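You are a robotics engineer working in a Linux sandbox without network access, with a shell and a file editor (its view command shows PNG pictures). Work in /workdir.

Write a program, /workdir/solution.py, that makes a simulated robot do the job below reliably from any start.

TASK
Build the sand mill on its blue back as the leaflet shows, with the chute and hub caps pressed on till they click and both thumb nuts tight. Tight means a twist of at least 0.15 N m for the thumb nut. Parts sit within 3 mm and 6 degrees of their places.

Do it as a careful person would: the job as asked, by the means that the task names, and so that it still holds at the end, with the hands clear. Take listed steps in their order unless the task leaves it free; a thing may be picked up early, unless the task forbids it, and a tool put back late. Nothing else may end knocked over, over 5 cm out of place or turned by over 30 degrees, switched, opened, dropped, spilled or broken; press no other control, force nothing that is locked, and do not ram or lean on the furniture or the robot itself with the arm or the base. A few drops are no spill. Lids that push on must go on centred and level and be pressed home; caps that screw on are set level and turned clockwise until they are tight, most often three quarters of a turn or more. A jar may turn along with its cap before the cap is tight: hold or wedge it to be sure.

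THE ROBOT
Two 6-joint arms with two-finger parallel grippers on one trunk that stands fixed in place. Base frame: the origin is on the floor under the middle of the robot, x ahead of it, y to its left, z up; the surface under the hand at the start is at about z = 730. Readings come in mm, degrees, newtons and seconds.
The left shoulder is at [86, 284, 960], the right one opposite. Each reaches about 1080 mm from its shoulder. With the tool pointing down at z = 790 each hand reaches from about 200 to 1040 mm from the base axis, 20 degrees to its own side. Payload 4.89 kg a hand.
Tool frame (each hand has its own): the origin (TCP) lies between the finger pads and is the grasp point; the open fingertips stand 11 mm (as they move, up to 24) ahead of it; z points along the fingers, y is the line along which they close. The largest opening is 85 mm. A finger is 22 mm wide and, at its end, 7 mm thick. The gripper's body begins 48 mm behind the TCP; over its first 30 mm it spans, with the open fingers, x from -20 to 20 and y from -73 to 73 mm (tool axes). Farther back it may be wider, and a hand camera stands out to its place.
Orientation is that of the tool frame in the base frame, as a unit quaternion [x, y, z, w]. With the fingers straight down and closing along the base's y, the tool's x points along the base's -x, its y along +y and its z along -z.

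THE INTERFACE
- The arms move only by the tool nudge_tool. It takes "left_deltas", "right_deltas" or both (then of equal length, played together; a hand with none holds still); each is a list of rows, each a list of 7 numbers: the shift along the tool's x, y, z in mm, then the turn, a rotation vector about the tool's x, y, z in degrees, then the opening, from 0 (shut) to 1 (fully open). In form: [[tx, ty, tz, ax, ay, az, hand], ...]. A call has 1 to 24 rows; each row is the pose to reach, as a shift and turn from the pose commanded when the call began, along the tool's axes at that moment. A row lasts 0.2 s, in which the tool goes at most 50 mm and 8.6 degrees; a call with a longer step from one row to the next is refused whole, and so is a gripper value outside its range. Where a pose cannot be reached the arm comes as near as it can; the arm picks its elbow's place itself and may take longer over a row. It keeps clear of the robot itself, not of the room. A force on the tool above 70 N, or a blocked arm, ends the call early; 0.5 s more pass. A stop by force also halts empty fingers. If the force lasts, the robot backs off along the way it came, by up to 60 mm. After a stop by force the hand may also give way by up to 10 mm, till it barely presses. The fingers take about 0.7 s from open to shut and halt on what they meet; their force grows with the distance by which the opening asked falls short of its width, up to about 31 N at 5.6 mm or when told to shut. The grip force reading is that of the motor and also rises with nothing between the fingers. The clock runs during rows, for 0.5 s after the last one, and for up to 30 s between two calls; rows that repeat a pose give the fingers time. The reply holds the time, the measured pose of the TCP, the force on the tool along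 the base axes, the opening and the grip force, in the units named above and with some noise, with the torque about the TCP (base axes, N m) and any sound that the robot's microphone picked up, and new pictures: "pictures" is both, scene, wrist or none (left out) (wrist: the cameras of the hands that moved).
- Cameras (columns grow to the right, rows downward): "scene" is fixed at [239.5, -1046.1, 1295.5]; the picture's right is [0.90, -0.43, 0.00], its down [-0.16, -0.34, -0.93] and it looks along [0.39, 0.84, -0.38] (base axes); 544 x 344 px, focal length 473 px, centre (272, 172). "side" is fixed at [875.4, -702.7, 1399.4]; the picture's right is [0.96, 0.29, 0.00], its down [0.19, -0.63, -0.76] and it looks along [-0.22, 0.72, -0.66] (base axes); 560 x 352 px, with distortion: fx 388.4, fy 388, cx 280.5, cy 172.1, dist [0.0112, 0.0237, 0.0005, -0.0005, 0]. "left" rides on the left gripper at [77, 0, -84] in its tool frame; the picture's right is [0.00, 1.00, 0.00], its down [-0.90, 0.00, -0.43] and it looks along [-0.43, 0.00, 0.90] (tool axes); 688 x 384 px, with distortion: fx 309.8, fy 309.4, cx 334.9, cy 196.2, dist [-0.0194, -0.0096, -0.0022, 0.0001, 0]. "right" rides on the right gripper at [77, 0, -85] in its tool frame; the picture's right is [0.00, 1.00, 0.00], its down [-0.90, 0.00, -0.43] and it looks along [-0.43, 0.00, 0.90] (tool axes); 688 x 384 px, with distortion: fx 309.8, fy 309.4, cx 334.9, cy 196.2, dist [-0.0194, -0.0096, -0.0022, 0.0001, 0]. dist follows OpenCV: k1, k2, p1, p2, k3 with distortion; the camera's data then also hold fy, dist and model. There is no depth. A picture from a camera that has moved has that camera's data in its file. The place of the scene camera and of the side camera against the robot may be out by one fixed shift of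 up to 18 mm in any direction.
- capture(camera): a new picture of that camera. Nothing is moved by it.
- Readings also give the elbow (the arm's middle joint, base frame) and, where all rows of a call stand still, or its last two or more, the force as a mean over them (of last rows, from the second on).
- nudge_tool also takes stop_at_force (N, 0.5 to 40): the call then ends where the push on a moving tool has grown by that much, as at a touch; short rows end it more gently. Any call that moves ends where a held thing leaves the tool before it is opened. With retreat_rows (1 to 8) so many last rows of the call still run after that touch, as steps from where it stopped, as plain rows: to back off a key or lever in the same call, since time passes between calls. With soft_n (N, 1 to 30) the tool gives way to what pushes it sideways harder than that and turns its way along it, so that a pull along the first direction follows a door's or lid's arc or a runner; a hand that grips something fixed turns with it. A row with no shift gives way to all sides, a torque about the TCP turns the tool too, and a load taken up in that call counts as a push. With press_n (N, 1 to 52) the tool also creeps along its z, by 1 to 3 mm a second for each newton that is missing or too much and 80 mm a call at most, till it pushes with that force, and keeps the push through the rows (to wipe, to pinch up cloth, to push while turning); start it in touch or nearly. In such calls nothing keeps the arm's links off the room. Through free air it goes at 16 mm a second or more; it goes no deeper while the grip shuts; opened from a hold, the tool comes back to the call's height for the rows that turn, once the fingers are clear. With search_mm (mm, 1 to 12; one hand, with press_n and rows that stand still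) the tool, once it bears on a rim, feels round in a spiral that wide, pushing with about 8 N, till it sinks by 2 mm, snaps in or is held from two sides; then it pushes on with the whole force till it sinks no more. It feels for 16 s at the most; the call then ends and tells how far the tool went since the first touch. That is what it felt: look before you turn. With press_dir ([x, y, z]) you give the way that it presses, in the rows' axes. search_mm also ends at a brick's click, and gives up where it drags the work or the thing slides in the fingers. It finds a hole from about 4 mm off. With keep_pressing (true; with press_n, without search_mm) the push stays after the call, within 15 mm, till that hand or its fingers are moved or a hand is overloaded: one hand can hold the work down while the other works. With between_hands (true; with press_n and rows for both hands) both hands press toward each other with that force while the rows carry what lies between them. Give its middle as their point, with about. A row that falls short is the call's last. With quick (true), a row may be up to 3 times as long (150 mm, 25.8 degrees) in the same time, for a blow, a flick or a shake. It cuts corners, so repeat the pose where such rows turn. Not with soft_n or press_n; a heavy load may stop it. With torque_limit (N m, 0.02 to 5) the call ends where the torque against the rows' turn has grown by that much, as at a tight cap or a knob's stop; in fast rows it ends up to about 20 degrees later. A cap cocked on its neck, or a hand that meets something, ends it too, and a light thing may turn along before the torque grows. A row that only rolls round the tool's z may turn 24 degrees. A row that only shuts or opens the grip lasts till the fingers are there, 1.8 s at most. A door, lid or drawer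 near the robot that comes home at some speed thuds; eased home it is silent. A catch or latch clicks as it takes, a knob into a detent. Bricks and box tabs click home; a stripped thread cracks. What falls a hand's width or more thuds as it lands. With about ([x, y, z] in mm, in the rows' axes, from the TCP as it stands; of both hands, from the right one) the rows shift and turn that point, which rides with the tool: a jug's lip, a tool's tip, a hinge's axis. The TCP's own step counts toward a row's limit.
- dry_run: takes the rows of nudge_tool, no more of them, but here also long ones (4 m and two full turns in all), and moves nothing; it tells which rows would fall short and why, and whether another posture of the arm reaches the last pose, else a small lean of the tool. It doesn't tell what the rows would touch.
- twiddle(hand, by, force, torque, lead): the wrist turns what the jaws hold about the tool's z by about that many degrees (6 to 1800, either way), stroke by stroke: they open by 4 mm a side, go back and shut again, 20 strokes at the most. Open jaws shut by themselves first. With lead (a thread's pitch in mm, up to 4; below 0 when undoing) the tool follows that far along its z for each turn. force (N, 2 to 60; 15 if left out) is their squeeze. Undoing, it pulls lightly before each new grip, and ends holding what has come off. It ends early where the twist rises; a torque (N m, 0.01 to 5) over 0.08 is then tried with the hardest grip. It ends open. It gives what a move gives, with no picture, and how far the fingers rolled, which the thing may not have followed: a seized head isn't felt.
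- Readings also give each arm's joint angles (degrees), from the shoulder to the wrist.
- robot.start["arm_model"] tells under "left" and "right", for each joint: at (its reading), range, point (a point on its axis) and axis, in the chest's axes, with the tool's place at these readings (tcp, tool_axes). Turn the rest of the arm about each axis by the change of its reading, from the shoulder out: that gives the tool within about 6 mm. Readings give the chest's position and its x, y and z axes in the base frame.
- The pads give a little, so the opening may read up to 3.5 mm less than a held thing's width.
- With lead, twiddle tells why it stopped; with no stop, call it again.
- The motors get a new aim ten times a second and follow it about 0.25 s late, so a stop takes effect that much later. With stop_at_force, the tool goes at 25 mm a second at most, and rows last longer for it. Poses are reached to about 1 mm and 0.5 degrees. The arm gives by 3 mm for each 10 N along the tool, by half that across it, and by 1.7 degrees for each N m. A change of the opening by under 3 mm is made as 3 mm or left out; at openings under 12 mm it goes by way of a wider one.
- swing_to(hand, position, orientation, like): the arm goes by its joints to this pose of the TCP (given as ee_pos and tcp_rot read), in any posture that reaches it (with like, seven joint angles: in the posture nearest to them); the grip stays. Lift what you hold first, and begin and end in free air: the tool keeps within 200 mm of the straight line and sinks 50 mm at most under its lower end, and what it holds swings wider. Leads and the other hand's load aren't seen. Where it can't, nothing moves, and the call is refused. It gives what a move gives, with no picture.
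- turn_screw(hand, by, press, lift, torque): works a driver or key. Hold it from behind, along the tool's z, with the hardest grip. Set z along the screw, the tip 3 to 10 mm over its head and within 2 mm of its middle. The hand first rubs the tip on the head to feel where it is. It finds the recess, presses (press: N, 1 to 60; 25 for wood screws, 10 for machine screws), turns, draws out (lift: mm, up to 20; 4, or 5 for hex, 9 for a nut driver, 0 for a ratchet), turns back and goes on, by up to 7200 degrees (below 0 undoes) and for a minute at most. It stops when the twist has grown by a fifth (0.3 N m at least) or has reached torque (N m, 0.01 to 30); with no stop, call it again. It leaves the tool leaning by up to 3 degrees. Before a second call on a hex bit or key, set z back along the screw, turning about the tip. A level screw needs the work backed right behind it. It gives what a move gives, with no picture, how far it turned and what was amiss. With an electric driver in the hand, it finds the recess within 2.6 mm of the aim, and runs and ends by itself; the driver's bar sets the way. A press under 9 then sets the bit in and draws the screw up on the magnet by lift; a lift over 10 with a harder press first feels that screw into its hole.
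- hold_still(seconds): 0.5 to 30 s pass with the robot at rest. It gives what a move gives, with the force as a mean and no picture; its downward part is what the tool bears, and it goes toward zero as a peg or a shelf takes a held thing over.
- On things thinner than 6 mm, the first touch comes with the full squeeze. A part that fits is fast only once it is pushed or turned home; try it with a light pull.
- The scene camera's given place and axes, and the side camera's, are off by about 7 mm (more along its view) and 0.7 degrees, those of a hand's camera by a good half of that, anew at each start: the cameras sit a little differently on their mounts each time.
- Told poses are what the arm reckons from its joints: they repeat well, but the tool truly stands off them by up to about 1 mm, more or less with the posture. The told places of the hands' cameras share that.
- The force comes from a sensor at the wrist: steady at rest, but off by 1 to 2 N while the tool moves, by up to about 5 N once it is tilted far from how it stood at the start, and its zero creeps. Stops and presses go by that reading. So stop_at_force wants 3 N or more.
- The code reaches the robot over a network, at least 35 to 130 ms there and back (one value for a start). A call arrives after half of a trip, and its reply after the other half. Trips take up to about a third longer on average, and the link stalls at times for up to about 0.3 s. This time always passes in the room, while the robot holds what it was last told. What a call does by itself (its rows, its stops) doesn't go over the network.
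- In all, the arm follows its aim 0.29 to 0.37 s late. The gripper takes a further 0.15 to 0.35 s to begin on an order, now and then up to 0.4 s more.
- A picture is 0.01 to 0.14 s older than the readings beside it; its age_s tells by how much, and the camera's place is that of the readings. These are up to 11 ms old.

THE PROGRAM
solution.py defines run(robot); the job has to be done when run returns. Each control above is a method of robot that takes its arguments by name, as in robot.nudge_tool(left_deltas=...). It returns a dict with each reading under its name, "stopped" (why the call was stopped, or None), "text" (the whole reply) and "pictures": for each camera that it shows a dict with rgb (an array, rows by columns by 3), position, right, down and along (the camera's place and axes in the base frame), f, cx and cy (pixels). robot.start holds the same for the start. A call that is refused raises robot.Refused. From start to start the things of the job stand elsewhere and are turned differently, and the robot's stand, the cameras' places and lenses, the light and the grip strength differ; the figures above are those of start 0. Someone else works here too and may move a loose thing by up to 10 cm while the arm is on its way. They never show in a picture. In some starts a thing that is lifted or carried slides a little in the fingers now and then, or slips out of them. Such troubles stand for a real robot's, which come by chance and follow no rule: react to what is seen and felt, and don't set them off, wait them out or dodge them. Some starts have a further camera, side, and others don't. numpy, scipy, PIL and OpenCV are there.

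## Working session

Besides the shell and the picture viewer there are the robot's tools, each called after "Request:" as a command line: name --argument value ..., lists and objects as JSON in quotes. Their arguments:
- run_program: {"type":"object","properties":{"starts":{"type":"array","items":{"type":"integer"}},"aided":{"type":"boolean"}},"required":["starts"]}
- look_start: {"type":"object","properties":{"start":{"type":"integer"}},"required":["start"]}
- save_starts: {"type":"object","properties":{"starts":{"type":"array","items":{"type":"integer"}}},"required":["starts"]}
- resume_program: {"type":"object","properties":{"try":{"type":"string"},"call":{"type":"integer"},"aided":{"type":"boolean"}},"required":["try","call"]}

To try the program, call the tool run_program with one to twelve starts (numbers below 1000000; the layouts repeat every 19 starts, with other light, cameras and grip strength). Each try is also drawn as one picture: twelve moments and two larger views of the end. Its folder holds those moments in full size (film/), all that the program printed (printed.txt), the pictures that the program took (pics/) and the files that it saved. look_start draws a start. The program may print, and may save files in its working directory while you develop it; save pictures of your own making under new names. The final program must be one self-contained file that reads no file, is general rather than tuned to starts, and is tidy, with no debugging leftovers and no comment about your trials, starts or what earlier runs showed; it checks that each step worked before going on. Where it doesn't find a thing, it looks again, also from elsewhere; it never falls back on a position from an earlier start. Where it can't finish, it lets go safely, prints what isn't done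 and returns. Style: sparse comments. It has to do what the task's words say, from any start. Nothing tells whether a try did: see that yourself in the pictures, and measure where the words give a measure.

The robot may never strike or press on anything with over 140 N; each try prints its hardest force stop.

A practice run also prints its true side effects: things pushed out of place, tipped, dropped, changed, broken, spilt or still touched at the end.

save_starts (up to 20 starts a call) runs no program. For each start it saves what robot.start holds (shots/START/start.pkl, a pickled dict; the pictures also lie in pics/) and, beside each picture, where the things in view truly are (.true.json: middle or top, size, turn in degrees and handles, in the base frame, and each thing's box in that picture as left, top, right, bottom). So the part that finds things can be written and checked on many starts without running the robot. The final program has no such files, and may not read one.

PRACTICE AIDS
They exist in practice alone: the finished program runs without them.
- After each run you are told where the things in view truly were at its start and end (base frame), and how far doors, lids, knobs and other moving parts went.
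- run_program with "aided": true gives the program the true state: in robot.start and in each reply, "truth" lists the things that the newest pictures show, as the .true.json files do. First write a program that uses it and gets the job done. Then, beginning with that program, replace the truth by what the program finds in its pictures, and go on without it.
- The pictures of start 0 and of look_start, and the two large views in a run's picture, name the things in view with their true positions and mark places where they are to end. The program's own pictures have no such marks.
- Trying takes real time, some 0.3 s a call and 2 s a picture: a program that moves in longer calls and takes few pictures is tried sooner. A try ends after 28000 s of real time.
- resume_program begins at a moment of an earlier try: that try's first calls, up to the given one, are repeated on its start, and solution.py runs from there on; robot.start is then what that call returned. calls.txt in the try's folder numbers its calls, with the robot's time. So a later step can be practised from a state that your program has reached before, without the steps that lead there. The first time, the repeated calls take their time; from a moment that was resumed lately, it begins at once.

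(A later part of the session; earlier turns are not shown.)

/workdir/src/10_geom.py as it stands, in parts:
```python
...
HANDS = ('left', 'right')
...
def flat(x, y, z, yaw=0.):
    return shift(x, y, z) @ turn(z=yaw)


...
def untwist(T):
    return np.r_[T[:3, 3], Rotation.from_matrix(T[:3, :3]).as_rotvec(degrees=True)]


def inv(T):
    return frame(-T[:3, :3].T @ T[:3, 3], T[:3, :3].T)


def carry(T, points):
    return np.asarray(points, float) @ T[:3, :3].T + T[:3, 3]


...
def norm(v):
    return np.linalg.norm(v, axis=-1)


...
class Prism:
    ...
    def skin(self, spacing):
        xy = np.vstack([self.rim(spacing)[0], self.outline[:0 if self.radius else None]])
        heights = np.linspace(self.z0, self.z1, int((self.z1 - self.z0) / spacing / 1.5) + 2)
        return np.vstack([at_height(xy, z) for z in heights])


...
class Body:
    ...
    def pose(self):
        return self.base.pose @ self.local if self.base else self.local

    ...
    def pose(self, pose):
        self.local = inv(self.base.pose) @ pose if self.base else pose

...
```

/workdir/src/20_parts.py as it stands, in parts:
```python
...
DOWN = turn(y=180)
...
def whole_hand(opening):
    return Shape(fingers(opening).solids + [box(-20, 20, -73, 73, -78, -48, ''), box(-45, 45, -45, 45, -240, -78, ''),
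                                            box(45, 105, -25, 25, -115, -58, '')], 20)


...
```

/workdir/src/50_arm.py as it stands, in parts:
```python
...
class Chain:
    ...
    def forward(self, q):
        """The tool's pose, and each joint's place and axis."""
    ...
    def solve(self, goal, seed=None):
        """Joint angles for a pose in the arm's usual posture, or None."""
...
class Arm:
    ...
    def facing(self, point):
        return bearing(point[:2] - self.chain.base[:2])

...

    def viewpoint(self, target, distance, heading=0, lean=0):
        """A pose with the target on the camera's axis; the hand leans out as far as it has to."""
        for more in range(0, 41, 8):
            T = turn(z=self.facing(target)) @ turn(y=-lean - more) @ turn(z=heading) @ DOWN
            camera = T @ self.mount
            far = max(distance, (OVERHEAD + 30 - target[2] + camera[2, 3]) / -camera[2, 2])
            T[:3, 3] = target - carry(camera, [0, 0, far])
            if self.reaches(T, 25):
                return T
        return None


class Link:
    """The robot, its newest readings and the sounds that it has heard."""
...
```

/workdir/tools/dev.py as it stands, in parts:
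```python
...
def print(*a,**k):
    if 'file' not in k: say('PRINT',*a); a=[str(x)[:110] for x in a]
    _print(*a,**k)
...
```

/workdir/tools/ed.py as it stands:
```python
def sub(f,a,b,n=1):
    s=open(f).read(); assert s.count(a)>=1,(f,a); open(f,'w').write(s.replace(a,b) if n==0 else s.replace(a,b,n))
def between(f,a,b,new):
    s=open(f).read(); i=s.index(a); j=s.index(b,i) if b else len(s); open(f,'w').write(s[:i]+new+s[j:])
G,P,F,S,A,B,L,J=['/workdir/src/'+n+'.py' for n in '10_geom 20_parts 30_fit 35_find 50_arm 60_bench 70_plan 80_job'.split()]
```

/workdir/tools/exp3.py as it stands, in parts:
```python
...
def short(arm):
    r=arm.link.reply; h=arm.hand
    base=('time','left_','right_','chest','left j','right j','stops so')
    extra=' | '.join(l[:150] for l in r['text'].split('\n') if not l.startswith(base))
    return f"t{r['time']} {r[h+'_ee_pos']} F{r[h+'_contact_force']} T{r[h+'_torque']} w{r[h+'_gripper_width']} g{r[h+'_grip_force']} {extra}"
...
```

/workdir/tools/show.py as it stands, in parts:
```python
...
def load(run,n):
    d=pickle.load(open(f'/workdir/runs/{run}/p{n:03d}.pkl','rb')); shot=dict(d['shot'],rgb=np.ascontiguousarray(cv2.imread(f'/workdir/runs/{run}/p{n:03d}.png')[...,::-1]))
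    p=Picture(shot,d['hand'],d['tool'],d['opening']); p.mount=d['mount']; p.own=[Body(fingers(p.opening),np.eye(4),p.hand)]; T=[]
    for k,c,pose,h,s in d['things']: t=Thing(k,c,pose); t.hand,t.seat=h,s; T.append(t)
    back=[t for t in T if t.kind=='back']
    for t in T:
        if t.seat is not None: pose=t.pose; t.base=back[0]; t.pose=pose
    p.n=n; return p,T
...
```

```bash
cd /workdir && cat > /tmp/ed1.py <<'E'
exec(open('/workdir/tools/ed.py').read())
sub(A,'''    def viewpoint(self''','''    def bulk(self, tool):
        """Balls (x, y, z, radius) that fill the arm and its hand at that pose."""
        _, joints, _ = self.chain.forward(self.chain.solve(tool))
        line = np.vstack([joints[2:5], carry(tool, [(0, 0, -242), (0, 0, -140)])])
        links = np.vstack([np.linspace(a, b, int(norm(b - a) / 30) + 2) for a, b in zip(line, line[1:])])
        hand = carry(tool, whole_hand(30).skin[::2])
        return np.r_[np.c_[links, np.full(len(links), 60)], np.c_[hand, np.zeros(len(hand))]]

    def is_free(self, poses):
        """Whether the robot would go through the poses without falling short."""
        rows = [[*map(float, untwist(inv(self.aim) @ pose)), self.order] for pose in poses]
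        return 'fall short' not in self.link.robot.dry_run(**{f'{self.hand}_deltas': rows})['text']

    def viewpoint(self''')
E
python3 /tmp/ed1.py; cat > /tmp/t.py <<'E'
exec(open('/workdir/tools/data.py').read())
class R: start=pickle.load(open('/workdir/runs/016_start64/first.pkl','rb'))
link=Link(R); l,r=[Arm(link,h) for h in HANDS]
ck=sorted(glob.glob('/workdir/runs/016_start64/p*.pkl'))
for f in ck:
    d=pickle.load(open(f,'rb'))
    if d['hand']=='left' and norm(d['tool'][:3,3]-[825,-195,847])<8: T=d['tool']; print(f,T)
S=flat(574,-256.9,979.6,r.facing(np.array([574,-256.9])))@DOWN
a,b=l.bulk(T),r.bulk(S)
D=norm(a[:,None,:3]-b[None,:,:3])-a[:,None,3]-b[None,:,3]; i,j=np.unravel_index(D.argmin(),D.shape); print(D.min(),a[i],b[j],len(a))
print(l.chain.forward(l.chain.solve(T))[1])
E
python3 /tmp/t.py
```

```text
/workdir/runs/016_start64/p053.pkl [[  -0.76    0.04    0.64  825.8 ]
 [   0.05    1.     -0.01 -194.3 ]
 [  -0.64    0.02   -0.76  846.6 ]
 [   0.      0.      0.      1.  ]]
/workdir/runs/016_start64/p054.pkl [[  -0.76    0.05    0.64  824.8 ]
 [   0.05    1.     -0.01 -196.4 ]
 [  -0.64    0.03   -0.77  847.1 ]
 [   0.      0.      0.      1.  ]]
/workdir/runs/016_start64/p055.pkl [[  -0.76    0.05    0.64  824.9 ]
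 [   0.05    1.     -0.01 -196.3 ]
 [  -0.64    0.03   -0.77  846.1 ]
 [   0.      0.      0.      1.  ]]
/workdir/runs/016_start64/p056.pkl [[  -0.76    0.05    0.64  824.9 ]
 [   0.05    1.     -0.01 -196.3 ]
 [  -0.64    0.03   -0.77  846.1 ]
 [   0.      0.      0.      1.  ]]
/workdir/runs/016_start64/p057.pkl [[  -0.76    0.05    0.64  824.9 ]
 [   0.05    1.     -0.01 -196.3 ]
 [  -0.64    0.03   -0.77  846.1 ]
 [   0.      0.      0.      1.  ]]
/workdir/runs/016_start64/p058.pkl [[  -0.76    0.05    0.64  824.9 ]
 [   0.05    1.     -0.01 -196.3 ]
 [  -0.64    0.03   -0.77  846.1 ]
 [   0.      0.      0.      1.  ]]
/workdir/runs/016_start64/p059.pkl [[  -0.76    0.05    0.64  824.9 ]
 [   0.05    1.     -0.01 -196.3 ]
 [  -0.64    0.03   -0.77  846.1 ]
 [   0.      0.      0.      1.  ]]
/workdir/runs/016_start64/p060.pkl [[  -0.76    0.05    0.64  824.9 ]
 [   0.05    1.     -0.01 -196.3 ]
 [  -0.64    0.03   -0.77  846.1 ]
 [   0.      0.      0.      1.  ]]
/workdir/runs/016_start64/p061.pkl [[  -0.76    0.05    0.64  824.9 ]
 [   0.05    1.     -0.01 -196.3 ]
 [  -0.64    0.03   -0.77  846.1 ]
 [   0.      0.      0.      1.  ]]
/workdir/runs/016_start64/p062.pkl [[  -0.76    0.05    0.64  824.9 ]
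 [   0.05    1.     -0.01 -196.3 ]
 [  -0.64    0.03   -0.77  846.1 ]
 [   0.      0.      0.      1.  ]]
/workdir/runs/016_start64/p063.pkl [[  -0.76    0.05    0.64  824.9 ]
 [   0.05    1.     -0.01 -196.3 ]
 [  -0.64    0.03   -0.77  846.1 ]
 [   0.      0.      0.      1.  ]]
/workdir/runs/016_start64/p064.pkl [[  -0.76    0.05    0.64  824.9 ]
 [   0.05    1.     -0.01 -196.3 ]
 [  -0.64    0.03   -0.77  846.1 ]
 [   0.      0.      0.      1.  ]]
/workdir/runs/016_start64/p065.pkl [[  -0.76    0.05    0.64  824.9 ]
 [   0.05    1.     -0.01 -196.3 ]
 [  -0.64    0.03   -0.77  846.1 ]
 [   0.      0.      0.      1.  ]]
/workdir/runs/016_start64/p066.pkl [[  -0.76    0.05    0.64  824.8 ]
 [   0.05    1.     -0.01 -196.3 ]
 [  -0.64    0.03   -0.77  846.1 ]
 [   0.      0.      0.      1.  ]]
/workdir/runs/016_start64/p067.pkl [[  -0.76    0.05    0.64  824.9 ]
 [   0.05    1.     -0.01 -196.3 ]
 [  -0.64    0.03   -0.77  846.1 ]
 [   0.      0.      0.      1.  ]]
/workdir/runs/016_start64/p068.pkl [[  -0.76    0.05    0.64  824.9 ]
 [   0.05    1.     -0.01 -196.3 ]
 [  -0.64    0.03   -0.77  846.1 ]
 [   0.      0.      0.      1.  ]]
/workdir/runs/016_start64/p069.pkl [[  -0.76    0.05    0.64  824.9 ]
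 [   0.05    1.     -0.01 -196.3 ]
 [  -0.64    0.03   -0.77  846.1 ]
 [   0.      0.      0.      1.  ]]
/workdir/runs/016_start64/p070.pkl [[  -0.76    0.05    0.64  824.9 ]
 [   0.05    1.     -0.01 -196.3 ]
 [  -0.64    0.03   -0.77  846.1 ]
 [   0.      0.      0.      1.  ]]
/workdir/runs/016_start64/p071.pkl [[  -0.76    0.05    0.64  824.9 ]
 [   0.05    1.     -0.01 -196.3 ]
 [  -0.64    0.03   -0.77  846.1 ]
 [   0.      0.      0.      1.  ]]
/workdir/runs/016_start64/p072.pkl [[  -0.76    0.05    0.64  824.9 ]
 [   0.05    1.     -0.01 -196.3 ]
 [  -0.64    0.03   -0.77  846.1 ]
 [   0.      0.      0.      1.  ]]
/workdir/runs/016_start64/p073.pkl [[  -0.76    0.05    0.64  824.9 ]
 [   0.05    1.     -0.01 -196.3 ]
 [  -0.64    0.03   -0.77  846.1 ]
 [   0.      0.      0.      1.  ]]
/workdir/runs/016_start64/p074.pkl [[  -0.76    0.05    0.64  824.9 ]
 [   0.05    1.     -0.01 -196.3 ]
 [  -0.64    0.03   -0.77  846.1 ]
 [   0.      0.      0.      1.  ]]
/workdir/runs/016_start64/p075.pkl [[  -0.76    0.05    0.64  824.9 ]
 [   0.05    1.     -0.01 -196.3 ]
 [  -0.64    0.03   -0.77  846.1 ]
 [   0.      0.      0.      1.  ]]
/workdir/runs/016_start64/p076.pkl [[  -0.76    0.05    0.64  824.9 ]
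 [   0.05    1.     -0.01 -196.3 ]
 [  -0.64    0.03   -0.77  846.1 ]
 [   0.      0.      0.      1.  ]]
/workdir/runs/016_start64/p077.pkl [[  -0.76    0.05    0.64  824.9 ]
 [   0.05    1.     -0.01 -196.3 ]
 [  -0.64    0.03   -0.77  846.1 ]
 [   0.      0.      0.      1.  ]]
/workdir/runs/016_start64/p078.pkl [[  -0.76    0.05    0.64  824.9 ]
 [   0.05    1.     -0.01 -196.3 ]
 [  -0.64    0.03   -0.77  846.1 ]
 [   0.      0.      0.      1.  ]]
/workdir/runs/016_start64/p079.pkl [[  -0.76    0.05    0.64  824.9 ]
 [   0.05    1.     -0.01 -196.3 ]
 [  -0.64    0.03   -0.77  846.1 ]
 [   0.      0.      0.      1.  ]]
/workdir/runs/016_start64/p080.pkl [[  -0.76    0.05    0.64  824.8 ]
 [   0.05    1.     -0.01 -196.3 ]
 [  -0.64    0.03   -0.77  846.1 ]
 [   0.      0.      0.      1.  ]]
/workdir/runs/016_start64/p081.pkl [[  -0.76    0.05    0.64  824.9 ]
 [   0.05    1.     -0.01 -196.3 ]
 [  -0.64    0.03   -0.77  846.1 ]
 [   0.      0.      0.      1.  ]]
/workdir/runs/016_start64/p082.pkl [[  -0.76    0.05    0.64  824.9 ]
 [   0.05    1.     -0.01 -196.3 ]
 [  -0.64    0.03   -0.77  846.1 ]
 [   0.      0.      0.      1.  ]]
/workdir/runs/016_start64/p083.pkl [[  -0.76    0.05    0.64  824.9 ]
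 [   0.05    1.     -0.01 -196.3 ]
 [  -0.64    0.03   -0.77  846.1 ]
 [   0.      0.      0.      1.  ]]
/workdir/runs/016_start64/p084.pkl [[  -0.76    0.05    0.64  824.9 ]
 [   0.05    1.     -0.01 -196.3 ]
 [  -0.64    0.03   -0.77  846.1 ]
 [   0.      0.      0.      1.  ]]
/workdir/runs/016_start64/p085.pkl [[  -0.76    0.05    0.64  824.9 ]
 [   0.05    1.     -0.01 -196.3 ]
 [  -0.64    0.03   -0.77  846.1 ]
 [   0.      0.      0.      1.  ]]
/workdir/runs/016_start64/p086.pkl [[  -0.76    0.05    0.64  824.9 ]
 [   0.05    1.     -0.01 -196.3 ]
 [  -0.64    0.03   -0.77  846.1 ]
 [   0.      0.      0.      1.  ]]
/workdir/runs/016_start64/p087.pkl [[  -0.76    0.05    0.64  824.9 ]
 [   0.05    1.     -0.01 -196.3 ]
 [  -0.64    0.03   -0.77  846.1 ]
 [   0.      0.      0.      1.  ]]
/workdir/runs/016_start64/p088.pkl [[  -0.76    0.05    0.64  824.9 ]
 [   0.05    1.     -0.01 -196.3 ]
 [  -0.64    0.03   -0.77  846.1 ]
 [   0.      0.      0.      1.  ]]
/workdir/runs/016_start64/p089.pkl [[  -0.76    0.05    0.64  824.9 ]
 [   0.05    1.     -0.01 -196.3 ]
 [  -0.64    0.03   -0.77  846.1 ]
 [   0.      0.      0.      1.  ]]
/workdir/runs/016_start64/p090.pkl [[  -0.76    0.05    0.64  824.9 ]
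 [   0.05    1.     -0.01 -196.3 ]
 [  -0.64    0.03   -0.77  846.1 ]
 [   0.      0.      0.      1.  ]]
/workdir/runs/016_start64/p091.pkl [[  -0.76    0.05    0.64  824.9 ]
 [   0.05    1.     -0.01 -196.3 ]
 [  -0.64    0.03   -0.77  846.1 ]
 [   0.      0.      0.      1.  ]]
/workdir/runs/016_start64/p092.pkl [[  -0.76    0.05    0.64  824.9 ]
 [   0.05    1.     -0.01 -196.3 ]
 [  -0.64    0.03   -0.77  846.1 ]
 [   0.      0.      0.      1.  ]]
/workdir/runs/016_start64/p093.pkl [[  -0.76    0.05    0.64  824.9 ]
 [   0.05    1.     -0.01 -196.3 ]
 [  -0.64    0.03   -0.77  846.1 ]
 [   0.      0.      0.      1.  ]]
/workdir/runs/016_start64/p094.pkl [[  -0.76    0.05    0.64  824.9 ]
 [   0.05    1.     -0.01 -196.3 ]
 [  -0.64    0.03   -0.77  846.1 ]
 [   0.      0.      0.      1.  ]]
/workdir/runs/016_start64/p095.pkl [[  -0.76    0.05    0.64  824.9 ]
 [   0.05    1.     -0.01 -196.3 ]
 [  -0.64    0.03   -0.77  846.1 ]
 [   0.      0.      0.      1.  ]]
/workdir/runs/016_start64/p096.pkl [[  -0.76    0.05    0.64  824.9 ]
 [   0.05    1.     -0.01 -196.3 ]
 [  -0.64    0.03   -0.77  846.1 ]
 [   0.      0.      0.      1.  ]]
/workdir/runs/016_start64/p097.pkl [[  -0.76    0.05    0.64  824.9 ]
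 [   0.05    1.     -0.01 -196.3 ]
 [  -0.64    0.03   -0.77  846.1 ]
 [   0.      0.      0.      1.  ]]
/workdir/runs/016_start64/p098.pkl [[  -0.76    0.05    0.64  824.9 ]
 [   0.05    1.     -0.01 -196.3 ]
 [  -0.64    0.03   -0.77  846.1 ]
 [   0.      0.      0.      1.  ]]
/workdir/runs/016_start64/p099.pkl [[  -0.76    0.05    0.64  824.9 ]
 [   0.05    1.     -0.01 -196.3 ]
 [  -0.64    0.03   -0.77  846.1 ]
 [   0.      0.      0.      1.  ]]
/workdir/runs/016_start64/p100.pkl [[  -0.76    0.05    0.64  824.9 ]
 [   0.05    1.     -0.01 -196.3 ]
 [  -0.64    0.03   -0.77  846.1 ]
 [   0.      0.      0.      1.  ]]
/workdir/runs/016_start64/p101.pkl [[  -0.76    0.05    0.64  824.9 ]
 [   0.05    1.     -0.01 -196.3 ]
 [  -0.64    0.03   -0.77  846.1 ]
 [   0.      0.      0.      1.  ]]
/workdir/runs/016_start64/p102.pkl [[  -0.76    0.05    0.64  824.9 ]
 [   0.05    1.     -0.01 -196.3 ]
 [  -0.64    0.03   -0.77  846.1 ]
 [   0.      0.      0.      1.  ]]
/workdir/runs/016_start64/p103.pkl [[  -0.76    0.05    0.64  824.9 ]
 [   0.05    1.     -0.01 -196.3 ]
 [  -0.64    0.03   -0.77  846.1 ]
 [   0.      0.      0.      1.  ]]
/workdir/runs/016_start64/p104.pkl [[  -0.76    0.05    0.64  824.9 ]
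 [   0.05    1.     -0.01 -196.3 ]
 [  -0.64    0.03   -0.77  846.1 ]
 [   0.      0.      0.      1.  ]]
/workdir/runs/016_start64/p105.pkl [[  -0.76    0.05    0.64  824.9 ]
 [   0.05    1.     -0.01 -196.3 ]
 [  -0.64    0.03   -0.77  846.1 ]
 [   0.      0.      0.      1.  ]]
/workdir/runs/016_start64/p106.pkl [[  -0.76    0.05    0.64  824.9 ]
 [   0.05    1.     -0.01 -196.3 ]
 [  -0.64    0.03   -0.77  846.1 ]
 [   0.      0.      0.      1.  ]]
/workdir/runs/016_start64/p107.pkl [[  -0.76    0.05    0.64  824.9 ]
 [   0.05    1.     -0.01 -196.3 ]
 [  -0.64    0.03   -0.77  846.1 ]
 [   0.      0.      0.      1.  ]]
/workdir/runs/016_start64/p108.pkl [[  -0.76    0.05    0.64  824.9 ]
 [   0.05    1.     -0.01 -196.3 ]
 [  -0.64    0.03   -0.77  846.1 ]
 [   0.      0.      0.      1.  ]]
/workdir/runs/016_start64/p109.pkl [[  -0.76    0.05    0.64  824.9 ]
 [   0.05    1.     -0.01 -196.3 ]
 [  -0.64    0.03   -0.77  846.1 ]
 [   0.      0.      0.      1.  ]]
/workdir/runs/016_start64/p110.pkl [[  -0.76    0.05    0.64  824.9 ]
 [   0.05    1.     -0.01 -196.3 ]
 [  -0.64    0.03   -0.77  846.1 ]
 [   0.      0.      0.      1.  ]]
/workdir/runs/016_start64/p111.pkl [[  -0.76    0.05    0.64  824.9 ]
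 [   0.05    1.     -0.01 -196.3 ]
 [  -0.64    0.03   -0.77  846.1 ]
 [   0.      0.      0.      1.  ]]
/workdir/runs/016_start64/p112.pkl [[  -0.76    0.05    0.64  824.9 ]
 [   0.05    1.     -0.01 -196.3 ]
 [  -0.64    0.03   -0.77  846.1 ]
 [   0.      0.      0.      1.  ]]
/workdir/runs/016_start64/p113.pkl [[  -0.76    0.05    0.64  824.9 ]
 [   0.05    1.     -0.01 -196.3 ]
 [  -0.64    0.03   -0.77  846.1 ]
 [   0.      0.      0.      1.  ]]
/workdir/runs/016_start64/p114.pkl [[  -0.76    0.05    0.64  824.9 ]
 [   0.05    1.     -0.01 -196.3 ]
 [  -0.64    0.03   -0.77  846.1 ]
 [   0.      0.      0.      1.  ]]
/workdir/runs/016_start64/p115.pkl [[  -0.76    0.05    0.64  824.9 ]
 [   0.05    1.     -0.01 -196.3 ]
 [  -0.64    0.03   -0.77  846.1 ]
 [   0.      0.      0.      1.  ]]
/workdir/runs/016_start64/p116.pkl [[  -0.76    0.05    0.64  824.9 ]
 [   0.05    1.     -0.01 -196.3 ]
 [  -0.64    0.03   -0.77  846.1 ]
 [   0.      0.      0.      1.  ]]
/workdir/runs/016_start64/p117.pkl [[  -0.76    0.05    0.64  824.9 ]
 [   0.05    1.     -0.01 -196.3 ]
 [  -0.64    0.03   -0.77  846.1 ]
 [   0.      0.      0.      1.  ]]
/workdir/runs/016_start64/p118.pkl [[  -0.76    0.05    0.64  824.9 ]
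 [   0.05    1.     -0.01 -196.3 ]
 [  -0.64    0.03   -0.77  846.1 ]
 [   0.      0.      0.      1.  ]]
/workdir/runs/016_start64/p119.pkl [[  -0.76    0.05    0.64  824.9 ]
 [   0.05    1.     -0.01 -196.3 ]
 [  -0.64    0.03   -0.77  846.1 ]
 [   0.      0.      0.      1.  ]]
/workdir/runs/016_start64/p120.pkl [[  -0.76    0.05    0.64  824.9 ]
 [   0.05    1.     -0.01 -196.3 ]
 [  -0.64    0.03   -0.77  846.1 ]
 [   0.      0.      0.      1.  ]]
/workdir/runs/016_start64/p121.pkl [[  -0.76    0.05    0.64  824.9 ]
 [   0.05    1.     -0.01 -196.3 ]
 [  -0.64    0.03   -0.77  846.1 ]
 [   0.      0.      0.      1.  ]]
/workdir/runs/016_start64/p122.pkl [[  -0.76    0.05    0.64  824.8 ]
 [   0.05    1.     -0.01 -196.3 ]
 [  -0.64    0.03   -0.77  846.1 ]
 [   0.      0.      0.      1.  ]]
/workdir/runs/016_start64/p123.pkl [[  -0.76    0.05    0.64  824.9 ]
 [   0.05    1.     -0.01 -196.3 ]
 [  -0.64    0.03   -0.77  846.1 ]
 [   0.      0.      0.      1.  ]]
/workdir/runs/016_start64/p124.pkl [[  -0.76    0.05    0.64  824.8 ]
 [   0.05    1.     -0.01 -196.3 ]
 [  -0.64    0.03   -0.77  846.1 ]
 [   0.      0.      0.      1.  ]]
/workdir/runs/016_start64/p125.pkl [[  -0.76    0.05    0.64  824.9 ]
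 [   0.05    1.     -0.01 -196.3 ]
 [  -0.64    0.03   -0.77  846.1 ]
 [   0.      0.      0.      1.  ]]
/workdir/runs/016_start64/p126.pkl [[  -0.76    0.05    0.64  824.9 ]
 [   0.05    1.     -0.01 -196.3 ]
 [  -0.64    0.03   -0.77  846.1 ]
 [   0.      0.      0.      1.  ]]
/workdir/runs/016_start64/p127.pkl [[  -0.76    0.05    0.64  824.9 ]
 [   0.05    1.     -0.01 -196.3 ]
 [  -0.64    0.03   -0.77  846.1 ]
 [   0.      0.      0.      1.  ]]
/workdir/runs/016_start64/p128.pkl [[  -0.76    0.05    0.64  824.9 ]
 [   0.05    1.     -0.01 -196.3 ]
 [  -0.64    0.03   -0.77  846.1 ]
 [   0.      0.      0.      1.  ]]
/workdir/runs/016_start64/p129.pkl [[  -0.76    0.05    0.64  824.9 ]
 [   0.05    1.     -0.01 -196.3 ]
 [  -0.64    0.03   -0.77  846.1 ]
 [   0.      0.      0.      1.  ]]
/workdir/runs/016_start64/p130.pkl [[  -0.76    0.05    0.64  824.9 ]
 [   0.05    1.     -0.01 -196.3 ]
 [  -0.64    0.03   -0.77  846.1 ]
 [   0.      0.      0.      1.  ]]
/workdir/runs/016_start64/p131.pkl [[  -0.76    0.05    0.64  824.9 ]
 [   0.05    1.     -0.01 -196.3 ]
 [  -0.64    0.03   -0.77  846.1 ]
 [   0.      0.      0.      1.  ]]
/workdir/runs/016_start64/p132.pkl [[  -0.76    0.05    0.64  824.9 ]
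 [   0.05    1.     -0.01 -196.3 ]
 [  -0.64    0.03   -0.77  846.1 ]
 [   0.      0.      0.      1.  ]]
/workdir/runs/016_start64/p133.pkl [[  -0.76    0.05    0.64  824.9 ]
 [   0.05    1.     -0.01 -196.3 ]
 [  -0.64    0.03   -0.77  846.1 ]
 [   0.      0.      0.      1.  ]]
/workdir/runs/016_start64/p134.pkl [[  -0.76    0.05    0.64  824.9 ]
 [   0.05    1.     -0.01 -196.3 ]
 [  -0.64    0.03   -0.77  846.1 ]
 [   0.      0.      0.      1.  ]]
/workdir/runs/016_start64/p135.pkl [[  -0.76    0.05    0.64  824.9 ]
 [   0.05    1.     -0.01 -196.3 ]
 [  -0.64    0.03   -0.77  846.1 ]
 [   0.      0.      0.      1.  ]]
/workdir/runs/016_start64/p136.pkl [[  -0.76    0.05    0.64  824.9 ]
 [   0.05    1.     -0.01 -196.3 ]
 [  -0.64    0.03   -0.77  846.1 ]
 [   0.      0.      0.      1.  ]]
/workdir/runs/016_start64/p137.pkl [[  -0.76    0.05    0.64  824.9 ]
 [   0.05    1.     -0.01 -196.3 ]
 [  -0.64    0.03   -0.77  846.1 ]
 [   0.      0.      0.      1.  ]]
/workdir/runs/016_start64/p138.pkl [[  -0.76    0.05    0.64  824.9 ]
 [   0.05    1.     -0.01 -196.3 ]
 [  -0.64    0.03   -0.77  846.1 ]
 [   0.      0.      0.      1.  ]]
/workdir/runs/016_start64/p139.pkl [[  -0.76    0.05    0.64  824.9 ]
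 [   0.05    1.     -0.01 -196.3 ]
 [  -0.64    0.03   -0.77  846.1 ]
 [   0.      0.      0.      1.  ]]
/workdir/runs/016_start64/p140.pkl [[  -0.76    0.05    0.64  824.9 ]
 [   0.05    1.     -0.01 -196.3 ]
 [  -0.64    0.03   -0.77  846.1 ]
 [   0.      0.      0.      1.  ]]
/workdir/runs/016_start64/p141.pkl [[  -0.76    0.05    0.64  824.9 ]
 [   0.05    1.     -0.01 -196.3 ]
 [  -0.64    0.03   -0.77  846.1 ]
 [   0.      0.      0.      1.  ]]
/workdir/runs/016_start64/p142.pkl [[  -0.76    0.05    0.64  824.9 ]
 [   0.05    1.     -0.01 -196.3 ]
 [  -0.64    0.03   -0.77  846.1 ]
 [   0.      0.      0.      1.  ]]
/workdir/runs/016_start64/p143.pkl [[  -0.76    0.05    0.64  824.9 ]
 [   0.05    1.     -0.01 -196.3 ]
 [  -0.64    0.03   -0.77  846.1 ]
 [   0.      0.      0.      1.  ]]
/workdir/runs/016_start64/p144.pkl [[  -0.76    0.05    0.64  824.9 ]
 [   0.05    1.     -0.01 -196.3 ]
 [  -0.64    0.03   -0.77  846.1 ]
 [   0.      0.      0.      1.  ]]
/workdir/runs/016_start64/p145.pkl [[  -0.76    0.05    0.64  824.9 ]
 [   0.05    1.     -0.01 -196.3 ]
 [  -0.64    0.03   -0.77  846.1 ]
 [   0.      0.      0.      1.  ]]
/workdir/runs/016_start64/p146.pkl [[  -0.76    0.05    0.64  824.9 ]
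 [   0.05    1.     -0.01 -196.3 ]
 [  -0.64    0.03   -0.77  846.1 ]
 [   0.      0.      0.      1.  ]]
/workdir/runs/016_start64/p147.pkl [[  -0.76    0.05    0.64  824.9 ]
 [   0.05    1.     -0.01 -196.3 ]
 [  -0.64    0.03   -0.77  846.1 ]
 [   0.      0.      0.      1.  ]]
/workdir/runs/016_start64/p148.pkl [[  -0.76    0.05    0.64  824.9 ]
 [   0.05    1.     -0.01 -196.3 ]
 [  -0.64    0.03   -0.77  846.1 ]
 [   0.      0.      0.      1.  ]]
18.524350685333147 [ 636.09 -169.41 1003.25   60.  ] [ 583.6  -227.63  998.56    0.  ] 131
[[  60.07  420.08  960.  ]
 [ -21.61  308.89  960.  ]
 [ 378.97  177.08 1101.21]
 [ 678.05  -42.67  975.04]
 [ 602.86 -145.01  975.04]
 [ 733.63 -194.9   954.87]]
```

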